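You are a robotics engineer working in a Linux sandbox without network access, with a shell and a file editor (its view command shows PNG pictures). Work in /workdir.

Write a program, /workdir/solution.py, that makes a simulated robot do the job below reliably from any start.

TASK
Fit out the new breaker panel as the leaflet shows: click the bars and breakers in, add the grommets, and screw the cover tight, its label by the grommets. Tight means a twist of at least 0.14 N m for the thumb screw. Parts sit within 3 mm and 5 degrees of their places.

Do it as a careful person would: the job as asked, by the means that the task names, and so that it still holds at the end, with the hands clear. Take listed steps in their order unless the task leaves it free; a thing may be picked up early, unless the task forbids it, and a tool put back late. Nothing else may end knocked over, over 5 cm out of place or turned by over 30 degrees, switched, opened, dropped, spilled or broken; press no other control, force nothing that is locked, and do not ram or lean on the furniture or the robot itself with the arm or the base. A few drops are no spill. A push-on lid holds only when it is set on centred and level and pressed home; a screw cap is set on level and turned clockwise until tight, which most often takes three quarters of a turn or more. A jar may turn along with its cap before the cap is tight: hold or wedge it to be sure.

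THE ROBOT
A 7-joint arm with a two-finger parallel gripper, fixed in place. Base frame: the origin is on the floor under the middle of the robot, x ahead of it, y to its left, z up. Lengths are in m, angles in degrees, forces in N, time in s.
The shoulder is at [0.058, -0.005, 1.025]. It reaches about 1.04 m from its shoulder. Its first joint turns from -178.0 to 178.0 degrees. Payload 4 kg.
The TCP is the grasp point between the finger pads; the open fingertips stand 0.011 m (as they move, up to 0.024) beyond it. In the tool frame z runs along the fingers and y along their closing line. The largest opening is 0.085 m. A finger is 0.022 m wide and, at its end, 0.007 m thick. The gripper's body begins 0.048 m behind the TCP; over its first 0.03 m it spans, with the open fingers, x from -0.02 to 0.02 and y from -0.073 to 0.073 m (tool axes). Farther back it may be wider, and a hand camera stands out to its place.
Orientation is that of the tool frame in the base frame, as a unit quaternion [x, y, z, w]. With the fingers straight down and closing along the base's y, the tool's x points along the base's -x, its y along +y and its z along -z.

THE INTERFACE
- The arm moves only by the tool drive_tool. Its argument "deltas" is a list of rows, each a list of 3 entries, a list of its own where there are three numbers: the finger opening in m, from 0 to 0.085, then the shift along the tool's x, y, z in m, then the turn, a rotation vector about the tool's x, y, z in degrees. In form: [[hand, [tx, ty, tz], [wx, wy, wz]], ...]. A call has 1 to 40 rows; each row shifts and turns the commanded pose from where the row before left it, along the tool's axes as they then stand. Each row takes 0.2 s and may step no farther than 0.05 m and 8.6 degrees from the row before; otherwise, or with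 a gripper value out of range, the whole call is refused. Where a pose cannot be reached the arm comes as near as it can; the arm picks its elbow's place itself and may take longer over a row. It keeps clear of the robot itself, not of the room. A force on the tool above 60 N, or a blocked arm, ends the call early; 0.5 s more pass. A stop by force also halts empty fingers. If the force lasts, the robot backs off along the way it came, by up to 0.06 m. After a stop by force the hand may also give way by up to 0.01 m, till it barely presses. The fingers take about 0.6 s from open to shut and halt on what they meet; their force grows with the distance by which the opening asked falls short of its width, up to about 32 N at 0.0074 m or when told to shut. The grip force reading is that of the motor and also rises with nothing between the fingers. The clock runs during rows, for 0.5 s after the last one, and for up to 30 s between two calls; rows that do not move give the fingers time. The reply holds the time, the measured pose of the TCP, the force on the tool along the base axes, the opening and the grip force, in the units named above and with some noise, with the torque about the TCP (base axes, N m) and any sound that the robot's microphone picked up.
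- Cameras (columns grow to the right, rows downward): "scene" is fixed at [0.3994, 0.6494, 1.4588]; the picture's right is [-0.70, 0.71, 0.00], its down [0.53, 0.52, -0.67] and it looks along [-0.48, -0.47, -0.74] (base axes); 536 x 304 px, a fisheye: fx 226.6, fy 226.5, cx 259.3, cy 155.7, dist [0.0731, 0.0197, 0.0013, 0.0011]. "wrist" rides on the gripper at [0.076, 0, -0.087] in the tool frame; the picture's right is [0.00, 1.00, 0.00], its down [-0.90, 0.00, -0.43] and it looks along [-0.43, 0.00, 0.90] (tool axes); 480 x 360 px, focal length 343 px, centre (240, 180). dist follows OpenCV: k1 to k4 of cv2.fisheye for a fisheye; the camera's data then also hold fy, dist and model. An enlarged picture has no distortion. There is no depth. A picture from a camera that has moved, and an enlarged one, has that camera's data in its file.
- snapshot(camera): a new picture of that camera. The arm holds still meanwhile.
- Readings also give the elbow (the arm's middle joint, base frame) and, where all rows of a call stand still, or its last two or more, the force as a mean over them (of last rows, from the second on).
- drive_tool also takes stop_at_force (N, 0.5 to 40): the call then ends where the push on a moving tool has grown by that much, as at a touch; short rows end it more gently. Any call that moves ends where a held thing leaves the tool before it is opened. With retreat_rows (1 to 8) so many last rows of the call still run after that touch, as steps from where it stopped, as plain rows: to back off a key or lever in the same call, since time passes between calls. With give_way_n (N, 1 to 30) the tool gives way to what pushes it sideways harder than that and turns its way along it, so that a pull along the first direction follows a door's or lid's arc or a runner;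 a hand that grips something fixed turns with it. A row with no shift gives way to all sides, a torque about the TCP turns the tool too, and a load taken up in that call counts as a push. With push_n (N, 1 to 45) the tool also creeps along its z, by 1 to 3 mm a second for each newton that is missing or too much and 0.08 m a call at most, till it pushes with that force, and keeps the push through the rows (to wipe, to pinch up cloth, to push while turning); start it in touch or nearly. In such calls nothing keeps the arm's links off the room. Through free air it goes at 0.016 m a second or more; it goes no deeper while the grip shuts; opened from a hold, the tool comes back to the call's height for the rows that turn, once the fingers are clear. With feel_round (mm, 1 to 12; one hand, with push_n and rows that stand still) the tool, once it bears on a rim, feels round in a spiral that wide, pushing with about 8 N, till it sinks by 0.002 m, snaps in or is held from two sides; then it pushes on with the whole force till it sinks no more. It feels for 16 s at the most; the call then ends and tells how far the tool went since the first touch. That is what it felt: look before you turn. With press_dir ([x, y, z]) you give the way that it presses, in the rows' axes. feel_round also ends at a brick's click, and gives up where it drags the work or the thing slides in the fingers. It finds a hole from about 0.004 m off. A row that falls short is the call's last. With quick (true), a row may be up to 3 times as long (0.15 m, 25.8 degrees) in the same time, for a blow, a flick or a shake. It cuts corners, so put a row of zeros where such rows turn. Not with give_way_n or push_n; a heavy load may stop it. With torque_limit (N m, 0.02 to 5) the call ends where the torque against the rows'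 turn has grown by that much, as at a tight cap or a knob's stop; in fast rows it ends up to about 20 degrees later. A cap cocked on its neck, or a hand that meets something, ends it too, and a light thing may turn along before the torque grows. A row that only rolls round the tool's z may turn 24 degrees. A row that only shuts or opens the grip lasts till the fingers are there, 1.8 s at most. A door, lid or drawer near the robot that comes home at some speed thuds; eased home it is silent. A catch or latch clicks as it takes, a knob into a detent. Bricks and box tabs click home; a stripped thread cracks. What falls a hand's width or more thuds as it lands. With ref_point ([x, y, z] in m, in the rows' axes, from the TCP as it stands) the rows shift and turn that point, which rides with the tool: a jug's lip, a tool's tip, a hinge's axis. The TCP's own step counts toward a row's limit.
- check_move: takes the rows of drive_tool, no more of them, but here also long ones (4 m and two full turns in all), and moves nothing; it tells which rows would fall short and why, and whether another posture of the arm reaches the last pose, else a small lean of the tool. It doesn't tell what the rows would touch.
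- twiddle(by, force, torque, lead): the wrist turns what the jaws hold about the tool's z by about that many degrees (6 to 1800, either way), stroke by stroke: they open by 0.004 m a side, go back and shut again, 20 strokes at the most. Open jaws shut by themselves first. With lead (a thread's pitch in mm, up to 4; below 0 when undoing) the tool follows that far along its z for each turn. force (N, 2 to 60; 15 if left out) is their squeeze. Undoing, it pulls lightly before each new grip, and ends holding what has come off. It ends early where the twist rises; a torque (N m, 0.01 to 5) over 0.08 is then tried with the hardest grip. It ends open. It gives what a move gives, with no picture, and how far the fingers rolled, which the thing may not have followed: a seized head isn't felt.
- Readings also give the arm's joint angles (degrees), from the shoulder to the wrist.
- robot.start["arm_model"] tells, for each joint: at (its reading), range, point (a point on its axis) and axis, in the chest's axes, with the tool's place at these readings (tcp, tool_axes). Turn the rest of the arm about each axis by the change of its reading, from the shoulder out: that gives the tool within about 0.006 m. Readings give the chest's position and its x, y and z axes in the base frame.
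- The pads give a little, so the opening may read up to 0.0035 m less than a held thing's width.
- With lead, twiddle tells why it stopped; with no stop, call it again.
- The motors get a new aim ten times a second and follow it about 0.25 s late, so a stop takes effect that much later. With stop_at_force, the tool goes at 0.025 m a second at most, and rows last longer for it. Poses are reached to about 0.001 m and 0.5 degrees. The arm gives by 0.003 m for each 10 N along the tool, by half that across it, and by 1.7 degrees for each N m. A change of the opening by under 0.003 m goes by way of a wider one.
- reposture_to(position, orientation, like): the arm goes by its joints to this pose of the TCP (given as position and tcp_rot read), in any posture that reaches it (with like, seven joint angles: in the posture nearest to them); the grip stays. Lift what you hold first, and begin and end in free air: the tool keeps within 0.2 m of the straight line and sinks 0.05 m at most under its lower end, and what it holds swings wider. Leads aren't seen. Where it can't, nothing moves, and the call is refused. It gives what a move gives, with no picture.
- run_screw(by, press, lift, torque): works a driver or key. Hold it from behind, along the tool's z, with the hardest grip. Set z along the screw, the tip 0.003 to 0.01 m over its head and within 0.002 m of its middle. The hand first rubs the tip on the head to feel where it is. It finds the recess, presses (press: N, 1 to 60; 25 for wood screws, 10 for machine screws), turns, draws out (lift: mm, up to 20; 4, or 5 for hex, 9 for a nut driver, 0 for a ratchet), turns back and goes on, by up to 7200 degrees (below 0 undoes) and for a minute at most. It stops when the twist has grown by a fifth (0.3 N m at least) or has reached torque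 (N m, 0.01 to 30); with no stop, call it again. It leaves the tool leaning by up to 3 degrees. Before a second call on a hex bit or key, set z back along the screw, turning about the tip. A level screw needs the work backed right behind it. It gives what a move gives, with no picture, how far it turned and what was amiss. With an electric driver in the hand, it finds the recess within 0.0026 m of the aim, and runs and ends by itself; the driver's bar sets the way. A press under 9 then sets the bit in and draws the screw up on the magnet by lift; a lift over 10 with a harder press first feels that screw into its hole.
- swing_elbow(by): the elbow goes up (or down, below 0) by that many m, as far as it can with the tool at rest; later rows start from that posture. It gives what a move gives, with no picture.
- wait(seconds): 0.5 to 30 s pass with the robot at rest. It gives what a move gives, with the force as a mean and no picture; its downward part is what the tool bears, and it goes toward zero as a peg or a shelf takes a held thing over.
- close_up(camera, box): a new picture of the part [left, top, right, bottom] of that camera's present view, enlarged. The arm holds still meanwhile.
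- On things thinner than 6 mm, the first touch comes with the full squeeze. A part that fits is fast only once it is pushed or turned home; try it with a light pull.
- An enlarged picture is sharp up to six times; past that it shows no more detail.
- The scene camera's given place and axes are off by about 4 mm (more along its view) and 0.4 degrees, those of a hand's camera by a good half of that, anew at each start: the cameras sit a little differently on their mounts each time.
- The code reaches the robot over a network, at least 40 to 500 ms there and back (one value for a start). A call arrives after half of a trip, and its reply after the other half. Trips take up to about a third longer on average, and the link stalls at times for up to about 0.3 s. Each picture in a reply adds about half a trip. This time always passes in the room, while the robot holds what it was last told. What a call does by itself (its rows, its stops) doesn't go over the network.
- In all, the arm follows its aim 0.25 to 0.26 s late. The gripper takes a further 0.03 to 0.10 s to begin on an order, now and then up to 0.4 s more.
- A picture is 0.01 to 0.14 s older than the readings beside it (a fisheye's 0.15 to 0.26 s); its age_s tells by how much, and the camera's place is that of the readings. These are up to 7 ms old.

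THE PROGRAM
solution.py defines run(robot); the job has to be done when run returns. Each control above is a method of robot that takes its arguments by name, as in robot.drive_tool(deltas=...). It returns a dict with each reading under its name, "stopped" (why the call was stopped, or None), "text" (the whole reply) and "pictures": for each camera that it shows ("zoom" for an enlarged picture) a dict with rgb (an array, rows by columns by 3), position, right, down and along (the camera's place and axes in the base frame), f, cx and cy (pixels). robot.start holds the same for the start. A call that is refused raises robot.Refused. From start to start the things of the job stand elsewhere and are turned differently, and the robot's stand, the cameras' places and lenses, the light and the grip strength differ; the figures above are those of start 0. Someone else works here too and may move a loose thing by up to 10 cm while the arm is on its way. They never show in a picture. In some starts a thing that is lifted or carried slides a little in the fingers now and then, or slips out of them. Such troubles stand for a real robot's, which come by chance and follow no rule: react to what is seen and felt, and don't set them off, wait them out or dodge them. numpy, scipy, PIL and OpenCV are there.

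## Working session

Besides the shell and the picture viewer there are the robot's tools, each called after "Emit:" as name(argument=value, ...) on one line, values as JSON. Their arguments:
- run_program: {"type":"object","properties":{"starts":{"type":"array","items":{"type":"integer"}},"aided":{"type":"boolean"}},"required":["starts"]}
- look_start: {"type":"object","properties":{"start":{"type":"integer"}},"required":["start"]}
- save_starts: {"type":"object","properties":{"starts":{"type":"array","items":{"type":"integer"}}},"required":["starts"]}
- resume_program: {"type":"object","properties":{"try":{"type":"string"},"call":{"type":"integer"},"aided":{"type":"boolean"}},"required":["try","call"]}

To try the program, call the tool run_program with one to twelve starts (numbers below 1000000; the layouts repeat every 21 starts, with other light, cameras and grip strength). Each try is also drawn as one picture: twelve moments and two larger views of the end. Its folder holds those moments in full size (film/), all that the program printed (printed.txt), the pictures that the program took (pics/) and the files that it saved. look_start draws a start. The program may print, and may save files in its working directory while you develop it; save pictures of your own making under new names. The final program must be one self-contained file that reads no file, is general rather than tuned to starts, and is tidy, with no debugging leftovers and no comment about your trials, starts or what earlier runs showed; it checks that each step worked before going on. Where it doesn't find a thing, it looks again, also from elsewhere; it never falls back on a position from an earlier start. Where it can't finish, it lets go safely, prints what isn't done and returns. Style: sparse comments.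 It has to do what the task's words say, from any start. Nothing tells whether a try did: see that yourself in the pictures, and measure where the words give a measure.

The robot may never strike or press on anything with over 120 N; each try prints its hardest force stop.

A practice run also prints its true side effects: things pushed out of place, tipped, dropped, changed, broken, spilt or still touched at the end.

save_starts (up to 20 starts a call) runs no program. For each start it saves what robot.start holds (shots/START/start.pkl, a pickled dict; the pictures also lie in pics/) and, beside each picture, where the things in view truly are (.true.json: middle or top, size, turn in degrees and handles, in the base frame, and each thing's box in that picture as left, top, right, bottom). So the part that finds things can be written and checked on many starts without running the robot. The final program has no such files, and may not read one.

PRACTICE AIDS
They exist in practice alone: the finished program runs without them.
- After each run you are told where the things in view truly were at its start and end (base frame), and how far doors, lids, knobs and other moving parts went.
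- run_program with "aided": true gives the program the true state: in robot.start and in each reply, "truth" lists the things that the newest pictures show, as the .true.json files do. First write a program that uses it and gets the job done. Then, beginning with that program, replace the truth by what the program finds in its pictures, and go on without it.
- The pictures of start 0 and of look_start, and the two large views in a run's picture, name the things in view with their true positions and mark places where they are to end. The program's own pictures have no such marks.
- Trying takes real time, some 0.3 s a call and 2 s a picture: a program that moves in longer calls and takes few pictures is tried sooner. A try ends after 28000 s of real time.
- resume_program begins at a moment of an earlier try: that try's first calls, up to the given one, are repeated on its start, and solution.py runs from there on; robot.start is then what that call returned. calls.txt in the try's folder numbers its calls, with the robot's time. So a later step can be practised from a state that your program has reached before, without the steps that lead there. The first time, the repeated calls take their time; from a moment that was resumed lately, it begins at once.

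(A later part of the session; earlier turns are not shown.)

```bash
cd /workdir; cat src/a_geometry.py src/b_shapes.py
```

```text
"""Fits out the bar breaker panel: bars, breakers, grommets, cover, thumb screws."""
import functools
import itertools

import cv2
import numpy as np
from scipy.ndimage import maximum_filter1d
from scipy.spatial.transform import Rotation

MM = 0.001
EYE = np.eye(3)
UP = EYE[2]


# ---------------------------------------------------------------- geometry

def unit(v):
    v = np.asarray(v, float)
    return v / (np.linalg.norm(v, axis=-1, keepdims=True) + 1e-12)


def turn(vector):
    flat = np.array(vector, float).reshape(-1, 3)
    return (Rotation.from_rotvec(flat, degrees=True).as_matrix() if len(flat) else flat).reshape(np.shape(vector) + (3,))


def about(axis, degrees):
    return turn(np.multiply.outer(degrees, EYE[axis]))


def turn_vector(R):
    return Rotation.from_matrix(R).as_rotvec(degrees=True)


def angle_of(R):
    return np.degrees(np.arccos(np.clip((np.trace(R, axis1=-2, axis2=-1) - 1) / 2, -1, 1)))


def between(a, b):
    return np.degrees(np.arccos(np.clip(np.sum(unit(a) * unit(b), -1), -1, 1)))


def swing(a, b):
    """The least turn that takes direction a to b, as a vector."""
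    axis = np.cross(a, b)
    if np.linalg.norm(axis) < 1e-9:
        axis = np.cross(a, EYE[np.argmin(np.abs(a))])
    return unit(axis) * between(a, b)


def plumb(R):
    """The nearest turn whose z points straight down."""
    return turn(swing(R[:, 2], -UP)) @ R


def transposed(R):
    return np.swapaxes(R, -1, -2)


class Pose:
    """One rigid pose, or an array of them."""

    def __init__(self, p=(0, 0, 0), R=EYE):
        self.p, self.R = np.array(p, float), np.array(R, float)

    def __mul__(self, other):
        return Pose(self.p + (self.R @ other.p[..., None])[..., 0], self.R @ other.R)

    def __getitem__(self, index):
        return Pose(self.p[index], self.R[index])

    def __len__(self):
        return len(self.p)

    def inverse(self):
        back = transposed(self.R)
        return Pose(-(back @ self.p[..., None])[..., 0], back)

    def of(self, points):
        points = np.asarray(points, float)
        if self.p.ndim == 1:
            return points @ self.R.T + self.p
        return points @ transposed(self.R) + self.p[:, None]

    def moved(self, by):
        return Pose(self.p + by, self.R)

    def raised(self, by):
        return self.moved(UP * by)

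    def backed(self, by):
        return self.moved(-self.R[..., 2] * by)

    @property
    def yaw(self):
        return np.degrees(np.arctan2(self.R[1, 0], self.R[0, 0]))

    @staticmethod
    def stack(poses):
        return Pose([q.p for q in poses], [q.R for q in poses])

    @staticmethod
    def join(arrays):
        return Pose(np.concatenate([q.p for q in arrays]), np.concatenate([q.R for q in arrays]))


class Solids:
    """Oriented blocks; a round one is a cylinder about its z."""

    def __init__(self, centre, R, half, colour, round_):
        self.centre, self.R, self.half, self.colour, self.round = centre, R, half, colour, round_

    @staticmethod
    def of(rows):
        a = np.array([tuple(r) + (0,) * (8 - len(r)) for r in rows], float).reshape(-1, 8)
        ends = a[:, :6].reshape(-1, 3, 2) * MM
        return Solids(ends.mean(2), np.tile(EYE, (len(a), 1, 1)), np.abs(ends[..., 1] - ends[..., 0]) / 2,
                      a[:, 6].astype(int), a[:, 7] > 0)

    @staticmethod
    def join(items):
        items = [s.fields() for s in items] or [Solids.of([]).fields()]
        return Solids(*map(np.concatenate, zip(*items)))

    def fields(self):
        return self.centre, self.R, self.half, self.colour, self.round

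    def __getitem__(self, index):
        return Solids(*[f[index] for f in self.fields()])

    def __len__(self):
        return len(self.centre)

    def at(self, pose):
        return Solids(pose.of(self.centre), pose.R @ self.R, self.half, self.colour, self.round)

    def corners(self):
        signs = np.array(list(itertools.product((-1, 1), repeat=3)))
        return self.centre[:, None] + (signs * self.half[:, None]) @ transposed(self.R)

    def hull(self):
        """Corners of the blocks and points on the cylinders' rims."""
        rim = np.array([(np.cos(a), np.sin(a), z) for a in np.arange(16) * np.pi / 8 for z in (-1, 1)])
        rims = [centre + (rim * half) @ R.T for centre, R, half, _, _ in zip(*self[self.round].fields())]
        return np.concatenate([self[~self.round].corners().reshape(-1, 3)] + rims)

    def distances(self, points):
        """Signed distances, points by blocks."""
        q = np.einsum('pbi,bij->pbj', points[:, None] - self.centre, self.R)
        d = np.abs(q) - self.half
        d[:, self.round, :2] = (np.linalg.norm(q[..., :2], axis=-1) - self.half[:, 0])[:, self.round, None]
        return np.linalg.norm(np.maximum(d, 0), axis=-1) + np.minimum(d.max(-1), 0)

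    def hit(self, i, origin, rays):
        """How far along each ray block i is met; infinite for a miss."""
        o, v, half = (origin - self.centre[i]) @ self.R[i], rays @ self.R[i] + 1e-12, self.half[i]
        a, b = (-half - o) / v, (half - o) / v
        near, far = np.minimum(a, b), np.maximum(a, b)
        if self.round[i]:
            vv = v[..., 0] ** 2 + v[..., 1] ** 2
            mid = -(v[..., :2] @ o[:2]) / vv
            chord = mid ** 2 - (o[:2] @ o[:2] - half[0] ** 2) / vv
            chord = np.sign(chord) * np.sqrt(np.abs(chord))
            near[..., 0], far[..., 0] = mid - chord, mid + chord
        near = np.maximum(np.maximum(near[..., 0], near[..., 1]), near[..., 2])
        far = np.minimum(np.minimum(far[..., 0], far[..., 1]), far[..., 2])
        return np.where((near < far) & (far > 0), near, np.inf)

    def blocks(self, eye, points, slack):
        """Which points are hidden from the eye."""
        hidden = np.zeros(len(points), bool)
        if len(points):
            rays, far = unit(points - eye), np.linalg.norm(points - eye, axis=1)
            along = (self.centre - eye) @ rays.T
            aside = np.sum((self.centre - eye) ** 2, 1)[:, None] - along ** 2
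            for i in np.nonzero((aside < np.sum(self.half ** 2, 1)[:, None]).any(1))[0]:
                hidden |= self.hit(i, eye, rays) < far - slack
        return hidden


def gaps(body, poses, world, limit=0.03):
    """The gap between each block of the body and the world at each pose, up to limit; below 0 they overlap."""
    result = np.full((len(poses), len(body)), limit)
    extent = (np.abs(world.R) @ world.half[..., None])[..., 0] + limit
    world_low, world_high = world.centre - extent, world.centre + extent
    for first in range(0, len(poses), 400):
        part = poses[first:first + 400]
        centres, axes = part.of(body.centre), part.R[:, None] @ body.R
        extent = (np.abs(axes) @ body.half[..., None])[..., 0]
        low, high = centres - extent, centres + extent
        k, j = np.nonzero(((low.min(0)[:, None] < world_high) & (high.max(0)[:, None] > world_low)).all(-1))
        n, pair = np.nonzero(((low[:, k] < world_high[j]) & (high[:, k] > world_low[j])).all(-1))
        k, j = k[pair], j[pair]
        t, a, b = np.einsum('ni,nij->nj', centres[n, k] - world.centre[j], world.R[j]), world.half[j], body.half[k]
        C = transposed(world.R[j]) @ axes[n, k]
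        A = np.abs(C)
        gap = np.maximum((np.abs(t) - a - np.einsum('nij,nj->ni', A, b)).max(1),
                         (np.abs(np.einsum('ni,nij->nj', t, C)) - b - np.einsum('ni,nij->nj', a, A)).max(1))
        n, k, t, a, b, C, A, gap = [x[gap < limit] for x in (n, k, t, a, b, C, A, gap)]
        for i in range(3):
            u, v = (i + 1) % 3, (i + 2) % 3
            length = np.sqrt(np.maximum(1 - C[:, i] ** 2, 1e-4))
            apart = np.abs(t[:, v, None] * C[:, u] - t[:, u, None] * C[:, v]) - a[:, u, None] * A[:, v] - a[:, v, None] * A[:, u] \
                - b[:, [1, 2, 0]] * A[:, i][:, [2, 0, 1]] - b[:, [2, 0, 1]] * A[:, i][:, [1, 2, 0]]
            gap = np.maximum(gap, np.where(length > 0.05, apart / length, -1).max(1))
        np.minimum.at(result, (first + n, k), gap)
    return result


# ---------------------------------------------------------------- shapes (mm)

WOOD, PALE, GREY, BLACK, RED, BLUE, YELLOW, GREEN, WHITE, BRASS, STEEL, OTHER = range(12)


def ring(centre, radius, axis=2, sign=1, count=10):
    """A round mark on a face, as edge rows: point, tangent, two normals, smooth, weight."""
    u, v, n = EYE[(axis + 1) % 3], EYE[(axis + 2) % 3], EYE[axis] * sign
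    a = (np.arange(count)[:, None] + 0.5) * 2 * np.pi / count
    out, along = np.cos(a) * u + np.sin(a) * v, np.cos(a) * v - np.sin(a) * u
    return [np.r_[(centre + radius * o) * MM, t, n, n, 0] for o, t in zip(out, along)]


class Shape:
    """Blocks, with points sampled on their edges and faces for matching with pictures."""

    def __init__(self, name, rows, key, step, marks=(), same=(EYE,), rests=(EYE,), paint=(), bevel=0, twins=()):
        self.name, self.key, self.step, self.same, self.rests = name, key, step * MM, np.array(same), np.array(rests)
        self.solids, self.looks, self.bevel = Solids.of(rows), Solids.of(list(rows) + list(paint)), bevel * MM
        self.twins, self.corners = list(twins), self.solids.hull()
        self.middle = (self.corners.min(0) + self.corners.max(0)) / 2
        self.radius = np.linalg.norm(self.corners - self.middle, axis=1).max()
        self.colours = sorted(set(self.looks.colour))
        shuffled = np.random.default_rng(0).permutation
        self.edges = shuffled(self.sample_edges(self.step) + list(marks))
        self.skin = shuffled(self.sample_skin(self.step))

    def apart(self, turns, R):
        """The angles between turns of the shape, its symmetry aside."""
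        return angle_of(transposed(turns)[..., None, :, :] @ (R @ self.same)).min(-1)

    def colour_at(self, points):
        inside = self.looks.distances(points) < 0
        last = len(self.looks) - 1 - inside[:, ::-1].argmax(1)
        return np.where(inside.any(1), self.looks.colour[last], -1)

    def sample_edges(self, step):
        rows, s = [], self.looks
        for centre, half, round_ in zip(s.centre, s.half, s.round):
            if round_:
                count = 24
                for a in np.arange(count) * 360 / count:
                    out, along = about(2, a).T[:2]
                    for end in (-1, 1) if half[0] > step or a % 45 == 0 else ():
                        rows.append(np.r_[centre + out * half[0] + UP * end * half[2], along, out, UP * end, 0])
                    for z in (-0.6, 0, 0.6) if half[2] > step else ():
                        rows.append(np.r_[centre + out * half[0] + UP * z * half[2], UP,
                                          about(2, a - 180 / count)[:, 0], about(2, a + 180 / count)[:, 0], 1])
                continue
            for axis, i, j in itertools.product(range(3), (-1, 1), (-1, 1)):
                n, m = EYE[(axis + 1) % 3] * i, EYE[(axis + 2) % 3] * j
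                count = int(2 * half[axis] / step + 0.6)
                for t in (np.arange(count) + 0.5) * 2 / max(count, 1) - 1:
                    rows.append(np.r_[centre + (n + m + EYE[axis] * t) * half, EYE[axis], n, m, 0])
        rows = np.array(rows)
        P, n, m = rows[:, :3], rows[:, 6:9] * 4e-5, rows[:, 9:12] * 4e-5
        own, above, beside, across = [self.colour_at(P + i * n + j * m) for i, j in ((-1, -1), (1, -1), (-1, 1), (1, 1))]
        hidden = (above >= 0) & (beside >= 0)
        seamless = ((above == own) | (beside == own) | (above == across) & (above >= 0) & (across == own)
                    | (beside == across) & (beside >= 0) & (across == own))
        rows[above >= 0, 6:9] = rows[above >= 0, 9:12]
        rows[beside >= 0, 9:12] = rows[beside >= 0, 6:9]
        return list(rows[(rows[:, 12] > 0) | ~hidden & ~seamless])

    def sample_skin(self, step):
        """Rows of point, normal, area and colour."""
        rows, s = [], self.looks
        for centre, half, colour, round_ in zip(s.centre, s.half, s.colour, s.round):
            counts = np.maximum((2 * half / step / 1.3).round().astype(int), 1)
            ticks = [((np.arange(c) + 0.5) * 2 / c - 1) * h for c, h in zip(counts, half)]
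            for axis, sign in itertools.product((2,) if round_ else range(3), (-1, 1)):
                spots = np.array(list(itertools.product(*ticks[:axis], [sign * half[axis]], *ticks[axis + 1:])))
                area = 4 * half.prod() / half[axis] / len(spots)
                rows += [np.r_[centre + q, EYE[axis] * sign, area, colour] for q in spots
                         if not round_ or np.hypot(*q[:2]) < half[0] * 0.9]
            for out, z in itertools.product(about(2, np.arange(0, 360, 30))[:, :, 0], ticks[2]) if round_ else ():
                rows.append(np.r_[centre + out * half[0] + UP * z, out, np.pi * half[0] * half[2] / 3 / counts[2], colour])
        rows = np.array(rows)
        return rows[self.colour_at(rows[:, :3] + rows[:, 3:6] * 4e-5) < 0]

    def turned(self, pose, R):
        """The pose after a turn about the shape's middle, in its own axes."""
        return pose * Pose(self.middle - R @ self.middle, R)

    def levelled(self, pose, floor):
        """The nearest pose in which the shape rests flat on the floor, if there is one close by."""
        turns = (pose.R @ self.same)[:, None] @ transposed(self.rests)
        i, j = np.unravel_index(turns[..., 2, 2].argmax(), turns.shape[:2])
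        if turns[i, j, 2, 2] < 0.985 or abs(pose.of(self.corners)[:, 2].min() - floor) > 0.005:
            return None
        return self.resting(*pose.of(self.middle)[:2], floor, turn(swing(turns[i, j, :, 2], UP)) @ pose.R)

    def resting(self, x, y, floor, R):
        """The pose with that turn whose middle is over x, y and whose lowest point is on the floor."""
        p = np.array([x, y, 0.0]) - R @ self.middle
        p[2] = floor - (self.corners @ R[2]).min()
        return Pose(p, R)


def mirrored(x0, x1, y0, y1, *rest, x=(1, -1), y=(1, -1)):
    return [(i * x0, i * x1, j * y0, j * y1, *rest) for i in x for j in y]


def disc(x, y, radius, z0, z1, colour):
    return x - radius, x + radius, y - radius, y + radius, z0, z1, colour, 1


RIM, BUS, SEAT, NOTCH, PITCH = 66, 14, 32, 42, 19
HANDLE = (-35, 35, 48, 56, 3, 25)
HOLES = [(i * 147, j * 82) for i, j in ((-1, -1), (1, 1), (1, -1), (-1, 1))]
SIDES = [EYE, about(1, 90), about(1, -90), about(0, 90), about(0, -90), about(0, 180)]
HALF_TURNS = [EYE, about(2, 180), about(0, 180), about(1, 180)]


def panel_shape():
    rows = [(-160, 160, -95, 95, 1, 6, GREY), (-160, 160, 91, 95, 1, RIM, GREY), (-160, 160, -95, -91, 1, NOTCH, GREY),
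            (-115, 115, -42.7, 42.7, 6, BUS, BLACK)]
    rows += mirrored(156, 160, -95, 95, 1, RIM, GREY, y=(1,)) + mirrored(138, 156, 73, 91, 51, RIM, GREY)
    rows += mirrored(10.5, 69.5, -95, -91, NOTCH, RIM, GREY, y=(1,)) + mirrored(90.5, 160, -95, -91, NOTCH, RIM, GREY, y=(1,))
    rows += mirrored(-118, 118, 39.3, 42.7, 6, 20.3, BLACK, x=(1,)) + mirrored(160, 178, -9, 9, 0, 3, GREY, y=(1,))
    for y, colour in ((65, WHITE), (-65, GREEN)):
        rows += [(-73.5, 73.5, y - 9.5, y + 9.5, 6, SEAT, colour)]
        for wall in ((70.5, 73.5, y - 9.5, y + 9.5), (25, 73.5, y - 9.5, y - 6.5), (25, 73.5, y + 6.5, y + 9.5)):
            rows += mirrored(*wall, SEAT, 37.5, colour, y=(1,))
    paint = [(x - 1.4, x + 1.4, 12.5, 27.5, BUS, 20.5, OTHER) for x in np.arange(-5.5, 6) * PITCH]
    marks = [row for x, y in HOLES for row in ring((x, y, RIM), 2.75, count=12)]
    return Shape('panel', rows, GREEN, 8, marks, paint=paint)


def breaker_shape(name, poles, colour):
    w, t = poles * PITCH / 2 - 0.5, 5 if poles == 1 else 14.5
    rows = [(-w, w, -38, 38, 0, 49.5, BLACK), (-w, w, -22, 22, 49.5, 60, colour), (-t, t, -11.8, -3.8, 60, 70, colour)]
    paint = [disc((i - (poles - 1) / 2) * PITCH, -31, 3.6, 49.5, 49.7, STEEL) for i in range(poles)]
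    return Shape(name, rows, colour, 5, rests=SIDES[:5], paint=paint, bevel=1.3, twins=[about(2, 180)])


def bar_shape(name, colour):
    xs = np.arange(-60, 61, 12)
    marks = [row for x in xs for side in (1, -1) for row in ring((x, 6 * side, 7), 1.8, 1, side, 4)]
    return Shape(name, [(-70, 70, -6, 6, 0, 14, colour)], colour, 6, marks, HALF_TURNS[:2], [SIDES[i] for i in (0, 1, 3, 5)],
                 [disc(x, 0, 3.4, 14, 15.6, colour) for x in xs], 0.8, about(0, [90, 180, 270]))


def cover_shape():
    rows = mirrored(-160, 160, 23, 95, 0, 3, GREY, x=(1,)) + mirrored(115, 160, -23, 23, 0, 3, GREY, y=(1,))
    rows += [HANDLE + (BLACK,)]
    marks = [row for x, y in HOLES for row in ring((x, y, 3), 3.5, count=12)]
    return Shape('cover', rows, GREY, 10, marks, paint=[(-114, 114, -73, -29.3, 3, 3.2, WHITE)], bevel=0.5)


PANEL = panel_shape()
GROUND_BAR, NEUTRAL_BAR = bar_shape('ground bar', BRASS), bar_shape('neutral bar', STEEL)
MAIN, DOUBLE = breaker_shape('main breaker', 2, BLACK), breaker_shape('double breaker', 2, GREEN)
RED_20, BLUE_15, YELLOW_GF = [breaker_shape(name + ' breaker', 1, colour)
                              for name, colour in (('red', RED), ('blue', BLUE), ('yellow', YELLOW))]
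GROMMET = Shape('grommet', mirrored(-15, 15, 2.5, 6.5, 0, 24, BLACK, x=(1,)) + [(-10, 10, -2.5, 2.5, 0, 24, BLACK)],
                BLACK, 3.5, same=HALF_TURNS, rests=[SIDES[i] for i in (0, 1, 3)], bevel=1.2, twins=[about(1, 90)])
COVER = cover_shape()
SCREW = Shape('thumb screw', [disc(0, 0, 9.5, 14, 28, STEEL), disc(0, 0, 2.5, 0, 14, STEEL)], STEEL, 3.5,
              same=about(2, np.arange(0, 360, 15)), rests=[SIDES[i] for i in (0, 1, 5)], bevel=0.5)
LEAFLET = Shape('leaflet', [(-210, 210, 0, 300, -4, 0, WHITE)], WHITE, 14, rests=[about(0, 60)])
STRIP = Shape('screw strip', [(-85, 85, -14, 14, 0, 16, PALE)], PALE, 8, same=HALF_TURNS[:2])
REST = Shape('cover rest', [(-80, 80, -8, 8, 0, 18, PALE)], PALE, 8, same=HALF_TURNS[:2])
BENCH = Solids.of([(-650, 650, -275, 400, -100, 0, WOOD), (-1500, 1500, 400, 500, 0, 1000, OTHER),
                   (680, 800, -1500, 1500, 0, 1000, OTHER)])


def fingertip(opening):
    """How far the fingertips stand beyond the TCP."""
    return np.interp(opening, [0, 0.02, 0.03, 0.044, 0.06, 0.072, 0.085],
                     [0.0243, 0.0243, 0.0236, 0.0219, 0.0187, 0.0154, 0.0109])


def hand_shape(opening):
    """The first four blocks are the fingers' ends."""
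    y, z = opening / 2 / MM, fingertip(opening) / MM
    rows = mirrored(-11, 11, y, y + 7.5, z - 6, z, BLACK, x=(1,)) + mirrored(-11, 11, y, y + 13, z - 37, z - 6, BLACK, x=(1,))
    rows += mirrored(-15, 15, y + 2, y + 31, z - 58, z - 37, BLACK, x=(1,))
    rows += mirrored(-20, 20, max(y - 12, 0), max(y + 31, 50), -48, z - 50, BLACK, x=(1,))
    reach = max(y + 31, 63)
    rows += [(-20, 20, -reach, reach, -93, -48, BLACK), (-56, -30, -16, 16, -120, -77, BLACK),
             (35, 99, -15, 15, -122, -77, BLACK), (30, 80, -49, 49, -172, -123, BLACK),
             (-37, 37, -37, 37, -150, -90, BLACK), (-45, 45, -45, 45, -355, -150, BLACK)]
    return Solids.of(rows)
```

```bash
cd /workdir; cat src/c_vision.py
```

```text
# ---------------------------------------------------------------- pictures

# Colour, share, then mean and spread of log red/green, log blue/green and log brightness, all relative to the table.
TONES = np.array([
    (WOOD, 0, 0.2, -0.03, 0.06, -0.60, 0.03, 0.05, 0.30), (WOOD, 0, 0.8, 0.00, 0.00, 0.00, 0.02, 0.03, 0.14),
    (PALE, 0, 0.8, -0.03, 0.03, 0.43, 0.03, 0.04, 0.13), (PALE, 0, 0.2, -0.10, 0.12, 0.42, 0.02, 0.07, 0.10),
    (PALE, 1, 1.0, 0.02, 0.01, -0.67, 0.03, 0.05, 0.18), (GREY, 0, 1.0, -0.13, 0.22, 0.05, 0.02, 0.03, 0.25),
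    (GREY, 1, 0.2, -0.22, 0.27, -0.78, 0.06, 0.05, 0.22), (GREY, 1, 0.8, -0.14, 0.23, -0.38, 0.03, 0.04, 0.23),
    (BLACK, 0, 0.2, -0.13, 0.25, -1.33, 0.03, 0.04, 0.27), (BLACK, 0, 0.8, -0.11, 0.21, -0.54, 0.02, 0.03, 0.25),
    (BLACK, 1, 1.0, -0.06, 0.15, -0.95, 0.04, 0.06, 0.22), (RED, 0, 1.0, 0.53, 0.17, -0.15, 0.27, 0.03, 0.30),
    (RED, 1, 1.0, 0.78, 0.12, -0.84, 0.08, 0.05, 0.16), (BLUE, 0, 1.0, -0.27, 0.58, -0.14, 0.07, 0.10, 0.22),
    (BLUE, 1, 1.0, -0.31, 0.64, -0.85, 0.07, 0.06, 0.22), (YELLOW, 0, 1.0, 0.05, -0.67, 0.07, 0.04, 0.19, 0.15),
    (YELLOW, 1, 1.0, 0.11, -0.83, -0.53, 0.03, 0.16, 0.20), (GREEN, 0, 1.0, -0.48, -0.09, -0.21, 0.08, 0.06, 0.13),
    (GREEN, 1, 1.0, -0.37, 0.06, -0.95, 0.09, 0.08, 0.41), (WHITE, 0, 1.0, -0.11, 0.19, 0.48, 0.02, 0.03, 0.15),
    (WHITE, 1, 1.0, -0.10, 0.15, 0.18, 0.02, 0.04, 0.35), (BRASS, 0, 0.6, 0.00, -0.20, 0.17, 0.04, 0.06, 0.21),
    (BRASS, 0, 0.4, -0.09, 0.00, 0.43, 0.03, 0.13, 0.15), (BRASS, 1, 0.7, 0.13, -0.34, -0.63, 0.03, 0.08, 0.15),
    (BRASS, 1, 0.3, 0.05, -0.15, -0.34, 0.04, 0.09, 0.29), (STEEL, 0, 0.2, -0.18, 0.27, 0.00, 0.04, 0.05, 0.15),
    (STEEL, 0, 0.8, -0.12, 0.21, 0.37, 0.02, 0.03, 0.27), (STEEL, 1, 0.8, -0.02, 0.04, -0.34, 0.02, 0.04, 0.23),
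    (STEEL, 1, 0.2, -0.09, 0.16, 0.04, 0.03, 0.04, 0.33), (OTHER, 0, 0.5, -0.10, 0.10, -0.40, 0.25, 0.30, 0.60),
], np.float32)
TABLE_TONE = np.array([0.14, -0.23, 5.15], np.float32)


def camera_pose(picture):
    u, _, v = np.linalg.svd(np.array([picture['right'], picture['down'], picture['along']], float).T)
    return Pose(picture['position'], u @ v)


def tones_of(rgb):
    r, g, b = np.moveaxis(np.log(rgb.astype(np.float32) + 20), -1, 0)
    return np.stack([r - g, b - g, (r + g + b) / 3], -1)


def table_tone(tones, guess):
    """The commonest wood-like tone of a picture, or the guess where it shows too little wood."""
    tones = tones[::3, ::3].reshape(-1, 3)
    tone = guess
    for spread in ((0.05, 0.07, 0.3), (0.035, 0.05, 0.2), (0.025, 0.035, 0.15), (0.02, 0.03, 0.12)):
        weights = np.exp(-0.5 * (((tones - tone) / spread) ** 2).sum(1))
        if weights.mean() < 0.008:
            return guess
        tone = (weights @ tones / weights.sum()).astype(np.float32)
    return tone


class View:
    """A wrist picture, prepared for matching. Colours and depths are kept at half size."""

    def __init__(self, picture, arm):
        self.arm, self.tool, self.rgb = arm, arm.reading, picture['rgb']
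        self.lens = self.tool.inverse() * camera_pose(picture)
        self.f, self.centre = picture['f'], np.array([picture['cx'], picture['cy']]) - 0.5
        self.size = np.array(self.rgb.shape[1::-1])
        self.fingers = hand_shape(arm.width)[:8].at(arm.pose)
        smooth = cv2.GaussianBlur(self.rgb.astype(np.float32), (0, 0), 0.7)
        dx, dy = cv2.Sobel(smooth, -1, 1, 0, scale=1 / 8), cv2.Sobel(smooth, -1, 0, 1, scale=1 / 8)
        xx, xy, yy = (dx * dx).mean(2), (dx * dy).mean(2), (dy * dy).mean(2)
        field = np.dstack([xx - yy, 2 * xy]) / (xx + yy + (2.5 + 0.025 * smooth.mean(2)) ** 2)[..., None]
        self.field = cv2.resize(field, None, fx=0.5, fy=0.5, interpolation=cv2.INTER_AREA)
        tones = tones_of(cv2.resize(self.rgb, None, fx=0.5, fy=0.5, interpolation=cv2.INTER_AREA))
        self.tone = table_tone(tones, arm.tone)
        odds = np.zeros((OTHER + 1, 2) + tones.shape[:2], np.float32)
        tones = np.moveaxis(tones - self.tone, -1, 0).copy()
        for colour, side, share, *row in TONES:
            z = sum(((tones[i] - row[i]) / row[i + 3]) ** 2 for i in range(3))
            z = np.square(1 / (1 + z / 9))
            odds[int(colour), int(side)] += share / np.prod(row[3:]) * z * z * z
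        self.odds = (odds / odds.sum((0, 1))).astype(np.float16)
        self.depth = self.expected = self.world = None

    @property
    def pose(self):
        return Pose(self.tool.p, self.arm.bias @ self.tool.R) * self.lens * self.arm.mount

    def project(self, points):
        q = self.pose.inverse().of(points)
        return q[..., :2] / np.maximum(q[..., 2:], 1e-3) * self.f + self.centre, q[..., 2]

    def rays(self, pixels):
        return np.concatenate([(pixels - self.centre) / self.f, np.ones(pixels.shape[:-1] + (1,))], -1) @ self.pose.R.T

    def shows(self, points, margin=0):
        pixels, depth = self.project(points)
        return (depth > 0.03) & np.all((pixels >= margin) & (pixels <= self.size - 1 - margin), -1)

    def expect(self, world):
        """Renders what is known, so that only the rest counts as evidence."""
        self.world, eye = world, self.pose.p
        shape = self.odds.shape[2:]
        rays = self.rays(np.dstack(np.meshgrid(np.arange(shape[1]), np.arange(shape[0]))) * 2 + 0.5)
        self.depth, colours = np.full(shape, 9, np.float32), np.full(shape, OTHER)
        solids = Solids.join([world, self.fingers])
        pixels, depth = self.project(solids.corners())
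        low = np.where(depth.min(1, keepdims=True) > 0.01, pixels.min(1) // 2, 0)
        high = np.where(depth.min(1, keepdims=True) > 0.01, pixels.max(1) // 2 + 2, self.size)
        low, high = [np.clip(a, 0, shape[::-1]).astype(int) for a in (low, high)]
        for i in np.nonzero((high > low).all(1) & (depth.max(1) > 0))[0]:
            part = np.s_[low[i, 1]:high[i, 1], low[i, 0]:high[i, 0]]
            far = solids.hit(i, eye, rays[part]) * (i < len(world) or 1e-3)
            nearer = far < self.depth[part]
            self.depth[part][nearer], colours[part][nearer] = far[nearer], solids.colour[i]
        points = rays * self.depth[..., None]
        normals = np.cross(np.gradient(points, axis=0), np.gradient(points, axis=1))
        self.labels = colours * 2 + (np.abs(unit(normals)[..., 2]) < 0.6)
        self.expected = np.where(colours == OTHER, 0.3, 0).astype(np.float32)
        for label in np.unique(self.labels):
            near = cv2.dilate((self.labels == label).astype(np.uint8), np.ones((3, 3)))
            self.expected = np.maximum(self.expected, near * self.odds[label // 2, label % 2])
        self.depth[[0, -1]], self.depth[:, [0, -1]] = 0, 0
        return self

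    def gain(self, colour):
        """By how much each pixel looks more like a top or a side of this colour than like what is expected there."""
        return np.clip(np.log((self.odds[colour].astype(np.float32) + 0.005) / (self.expected + 0.012)) / 2.5, -1, 1)

    def outline(self, shape, pose):
        """The shape's edge rows that the picture can show, moved onto the rounding of the edges."""
        rows, eye = shape.edges, pose.inverse().of(self.pose.p)
        a, b = [np.sum((eye - rows[:, :3]) * rows[:, i:i + 3], 1) for i in (6, 9)]
        seen = np.where(rows[:, 12] > 0, a * b < 0, np.maximum(a, b) > 0.01) & self.shows(pose.of(rows[:, :3]), 4)
        others = Solids.join([shape.solids.at(pose), self.fingers] + [self.world] * (self.world is not None))
        seen[seen] = ~others.blocks(self.pose.p, pose.of(rows[seen, :3]), 0.001)
        rows, a, b = rows[seen], a[seen, None], b[seen, None]
        n, m = rows[:, 6:9], rows[:, 9:12]
        out = unit(np.where(a * b < 0, n * np.abs(b) + m * np.abs(a), n + m))
        rows[:, :3] += shape.bevel * (out - n - m) * (np.sum(n * m, 1, keepdims=True) < 0.5)
        return rows

    def match(self, rows, pose, reach):
        """For each edge row, the plane through the eye that holds the picture's edge, and its strength.
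        Over a long reach the rows first vote on one shift for all."""
        points = pose.of(rows[:, :3])
        pixels, depth = self.project(points)
        along = unit(self.project(points + rows[:, 3:6] @ pose.R.T * 1e-4)[0] - pixels)
        across = along[:, ::-1] * [1, -1]
        scale = self.f / np.median(depth)
        spread, leap = max(min(reach, 0.0015) * scale, 0.9), int(reach * scale * 1.3) * (reach > 0.002)
        steps = np.arange(-int(2 * spread + 1.5 * leap) - 3, int(2 * spread + 1.5 * leap) + 4)
        grid = pixels[:, None, None] + steps[:, None, None] * across[:, None, None] \
            + np.array([-1.5, 0, 1.5])[:, None] * along[:, None, None]
        grid = grid.reshape(len(rows), -1, 2).astype(np.float32)
        profile = cv2.remap(self.rgb, grid, None, cv2.INTER_LINEAR, borderMode=cv2.BORDER_REPLICATE)
        profile = profile.reshape(len(rows), -1, 3, 3).mean(2)
        slope = np.sqrt(((profile[:, 2:] - profile[:, :-2]) ** 2).mean(-1))
        left, mid, right = slope[:, :-2], slope[:, 1:-1], slope[:, 2:]
        offsets = steps[2:-2] + 0.5 * (left - right) / np.minimum(left - 2 * mid + right, -1e-6)
        strength = mid / (mid + 10 + 0.1 * profile[:, 2:-2].mean(-1)) * ((mid >= left) & (mid > right))
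        index, shift = np.arange(len(rows)), 0
        if leap:
            votes = cv2.GaussianBlur(strength, (0, 1), 0.5 + 0.0004 * scale)
            shifts = np.array(list(itertools.product(np.linspace(-leap, leap, 2 * min(leap, 12) + 1), repeat=2)))
            sums = votes[index, (shifts @ across.T).round().astype(int) - steps[2]].sum(1)
            shift = across @ shifts[np.argmax(sums * (1 - 0.05 * (shifts ** 2).sum(1) / leap ** 2))][:, None]
        best = index, np.argmax(strength * np.exp(-0.5 * ((offsets - shift) / spread) ** 2), 1)
        found = pixels + np.clip(offsets[best], steps[0], steps[-1])[:, None] * across
        return points, unit(np.cross(self.rays(found), self.rays(found + along))), strength[best], depth / self.f


FLAT, FREE = (0.01, 0.01, 1e-5, 1e-5, 1e-5, 0.2), (0.01, 0.01, 0.01, 0.2, 0.2, 0.2)


def align(shape, pose, views, slack, reaches=(3, 2, 1.5, 1, 0.7, 0.5), axes=EYE, calibrate=False):
    """Fits the pose to the pictures' edges, held back by slack (m, rad); also tells how well each edge point fits."""
    outlines = [(view, view.outline(shape, pose)) for view in views]
    outlines = [(view, rows) for view, rows in outlines if len(rows) > 3]
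    if not outlines:
        return pose, np.zeros(1)
    arm = views[0].arm
    prior = np.diag(np.r_[slack, (0.003,) * 3 + (0.005,) * 6 if calibrate else ()] ** -2.0)
    for part in np.s_[:3, :3], np.s_[3:6, 3:6]:
        prior[part] = axes @ prior[part] @ axes.T
    total = np.zeros(len(prior))
    if calibrate:
        total[6:] = np.r_[arm.mount.p, np.radians(turn_vector([arm.mount.R, arm.bias])).ravel()]
    for reach in np.array(reaches) * MM:
        H, g, fits = prior, prior @ total, []
        middle = pose.of(shape.middle)
        for view, rows in outlines:
            points, normals, strength, grain = view.match(rows, pose, reach)
            eye = view.pose
            miss = np.sum(normals * (points - eye.p), 1)
            J = np.c_[normals, np.cross(points - middle, normals)]
            if calibrate:
                J = np.c_[J, -normals @ eye.R, -np.cross(points - eye.p, normals) @ eye.R,
                          -np.cross(points - view.tool.p, normals)]
            weights = strength ** 2 / (1 + (miss / np.maximum(0.7 * reach, 0.6 * grain)) ** 2) ** 2 / (grain + 0.0005) ** 2
            H, g = H + J.T * weights @ J, g + J.T @ (weights * miss)
            fits.append(np.minimum(2.2 * strength, 1) * np.exp(-0.5 * (miss / (0.7 * grain + 0.0004)) ** 2))
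        step = -np.linalg.solve(H, g)
        total += step
        R = turn(np.degrees(step[3:6]))
        pose = Pose(middle + step[:3] + R @ (pose.p - middle), R @ pose.R)
        if calibrate:
            arm.mount = arm.mount * Pose(step[6:9], turn(np.degrees(step[9:12])))
            arm.bias = turn(np.degrees(step[12:])) @ arm.bias
    return pose, np.concatenate(fits)


class Evidence:
    """Scores many poses of one shape against some pictures."""

    def __init__(self, shape, views, random):
        self.shape, self.views, self.random = shape, views, random
        self.gains = [np.array([view.gain(c) for c in shape.colours]) for view in views]

    def pixels(self, view, seen, points):
        q = points.astype(np.float32) @ transposed(seen.R).astype(np.float32) + seen.p[:, None].astype(np.float32)
        scale = np.float32(view.f / 2) / np.maximum(q[..., 2], np.float32(0.01))
        height, width = view.depth.shape
        u = np.clip(q[..., 0] * scale + np.float32(view.centre[0] / 2 + 0.25), 0, width - 1).astype(np.int32)
        v = np.clip(q[..., 1] * scale + np.float32(view.centre[1] / 2 + 0.25), 0, height - 1).astype(np.int32)
        index = v * width + u
        return index, q[..., 2] < view.depth.ravel()[index] + np.float32(0.003), q

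    def terms(self, poses, count):
        """Colour evidence, area seen, edge evidence and edge length seen."""
        shape = self.shape
        skin, edges = shape.skin[:count], shape.edges[:count]
        layer = 2 * np.searchsorted(shape.colours, skin[:, 7]) + (poses.R[:, 2] @ skin[:, 3:6].T < 0.6)
        share = skin[:, 6] * shape.skin[:, 6].sum() / skin[:, 6].sum()
        result = np.zeros((4, len(poses)))
        for view, gains in zip(self.views, self.gains):
            seen = view.pose.inverse() * poses
            n = np.nonzero(view.shows(poses.of([shape.middle])[:, 0], -shape.radius * view.f / 0.25))[0]
            seen = seen[n]
            eye = seen.inverse().p
            far = np.linalg.norm(eye, axis=1)[:, None]

            def facing(rows, i):
                return (eye @ rows[:, i:i + 3].T - np.sum(rows[:, :3] * rows[:, i:i + 3], 1)) / far

            index, free, _ = self.pixels(view, seen, skin[:, :3])
            area = np.maximum(facing(skin, 3), 0) * free
            result[0, n] += (gains.ravel()[index + layer[n] * view.depth.size] * area) @ share
            result[1, n] += area @ share
            index, free, q = self.pixels(view, seen, edges[:, :3])
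            a, b = facing(edges, 6), facing(edges, 9)
            free = free * np.where(a * b < 0, 1, (a > 0) * (edges[:, 12] == 0) * 0.7)
            t = edges[:, 3:6].astype(np.float32) @ transposed(seen.R).astype(np.float32)
            du, dv = t[..., 0] * q[..., 2] - q[..., 0] * t[..., 2], t[..., 1] * q[..., 2] - q[..., 1] * t[..., 2]
            field = view.field.reshape(-1, 2)[index]
            agree = (field[..., 0] * (dv * dv - du * du) - 2 * field[..., 1] * du * dv) / (du * du + dv * dv + 1e-12)
            length = shape.step * len(shape.edges) / len(edges)
            result[2, n] += (agree * free).sum(1) * length
            result[3, n] += free.sum(1) * length
        return result

    def score(self, poses, count=None):
        colour, _, edge, length = self.terms(poses, count)
        return colour + (edge - 0.15 * length) * 1.5 * self.shape.step

    def guesses(self, count, turns, floor, within):
        """Poses that put a random telling point of the shape on a random pixel of its colour."""
        shape, random, poses = self.shape, self.random, []
        anchors = shape.skin[shape.skin[:, 7] == shape.key]
        maps = []
        for view, gains in zip(self.views, self.gains):
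            gain = cv2.blur(gains[shape.colours.index(shape.key)].max(0), (2, 2)) * (view.depth > 0.01)
            v, u = np.nonzero(gain > 0.3)
            rays = view.rays(np.c_[u, v] * 2 + 0.5)
            keep = within(view.pose.p + rays * ((floor.level + 0.03 - view.pose.p[2]) / rays[:, 2])[:, None])
            maps.append((rays[keep], gain[v, u][keep] ** 2 / view.f ** 2))
        whole = sum(weights.sum() for _, weights in maps)
        for view, (rays, weights) in zip(self.views, maps):
            n = int(count * weights.sum() / (whole + 1e-12))
            if n:
                rays, R = rays[random.choice(len(rays), n, p=weights / weights.sum())], turns(n)
                rows = anchors[random.integers(len(anchors), size=(n, 5))]
                facing = -np.einsum('nki,nji,nj->nk', rows[..., 3:6], R, rays) + random.random((n, 5))
                arm = np.einsum('nij,nj->ni', R, rows[np.arange(n), facing.argmax(1), :3])
                height = floor.level - (R[:, 2] @ shape.corners.T).min(1) + floor.spread * random.random(n)
                reach = (height + arm[:, 2] - view.pose.p[2]) / rays[:, 2]
                poses.append(Pose(view.pose.p + rays * reach[:, None] - arm, R))
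        return floor.drop(shape, Pose.join(poses)) if poses else None

    def climb(self, poses, floor, tumble):
        """Improves each pose by random steps that grow smaller."""
        shape, random, n, tries = self.shape, self.random, len(poses), 36
        for size in (1, 0.8, 0.6, 0.45, 0.3, 0.2, 0.13, 0.08) * (1 + tumble):
            trial = poses[np.repeat(np.arange(n), tries)]
            spin = random.normal(size=(n * tries, 3)) * [tumble, tumble, 1] * size * min(1.5 / shape.radius ** 0.7, 14)
            spin[1::tries] = 0, 0, 180
            shift = random.normal(size=(n * tries, 3)) * size * (0.002 + 0.16 * shape.corners.std(0))
            spin[::tries], shift[::tries], shift[1::tries] = 0, 0, 0
            spin[2::3] *= 0.2
            R = turn(spin) @ trial.R
            middle = trial.of([shape.middle])[:, 0] + np.einsum('nij,nj->ni', trial.R, shift)
            trial = floor.drop(shape, Pose(middle - R @ shape.middle, R))
            scores = self.score(trial, 110 if size > 0.25 else 260).reshape(n, tries)
            poses = trial[np.arange(n) * tries + scores.argmax(1)]
        return poses, scores.max(1)

    def search(self, turns, floor, within, count=3000, keep=8, tumble=False):
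        """The likeliest poses, the best first."""
        poses = self.guesses(count, turns, floor, within)
        if poses is None:
            return []
        poses = poses[np.argsort(-self.score(poses, 70))[:400]]
        middles, chosen = poses.of([self.shape.middle])[:, 0], []
        for i in range(len(poses)):
            close = np.linalg.norm(middles[chosen] - middles[i], axis=1) < 0.5 * self.shape.radius + 0.005
            alike = self.shape.apart(poses.R[chosen], poses.R[i]) < 25
            if not (close & alike).any() and close.sum() < 2 + 4 * tumble and len(chosen) < keep:
                chosen.append(i)
        poses, scores = self.climb(poses[chosen], floor, tumble)
        return [poses[i] for i in np.argsort(-scores) if scores[i] > 0]


class Floor:
    """Where a thing comes to rest: on a level, or on the known solids over it."""

    def __init__(self, level, solids=None, centre=None):
        self.level, self.spread, self.heights = level, 0, None
        if solids is not None:
            self.corner = centre[:2] - 0.4
            grid = np.dstack(np.meshgrid(*[np.arange(400) * 0.002 + c for c in self.corner], indexing='ij'))
            self.heights = np.full(grid.shape[:2], level)
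            for i, corners in enumerate(solids.corners()):
                low, high = [np.clip((a[:2] - self.corner) / 0.002, 0, 400).astype(int)
                             for a in (corners.min(0), corners.max(0) + 0.002)]
                part, eye = np.s_[low[0]:high[0], low[1]:high[1]], np.r_[corners.mean(0)[:2], level + 50]
                rays = (np.dstack([grid[part], np.full(grid[part].shape[:2], level)]) - eye) / 50
                self.heights[part] = np.maximum(self.heights[part], eye[2] - solids.hit(i, eye, rays))
            self.heights, self.spread = cv2.erode(self.heights, np.ones((2, 2))), 0.06

    def drop(self, shape, poses):
        lift = self.level - (poses.R[:, 2] @ shape.corners.T).min(1)
        if self.heights is not None:
            points = poses.of(shape.skin[:200, :3])
            cells = np.clip((points[..., :2] - self.corner) / 0.002 + 1, 0, 399).astype(int)
            lift = np.maximum(lift, (self.heights[cells[..., 0], cells[..., 1]] - points[..., 2]).max(1) + poses.p[:, 2])
        return Pose(np.c_[poses.p[:, :2], lift], poses.R)
```

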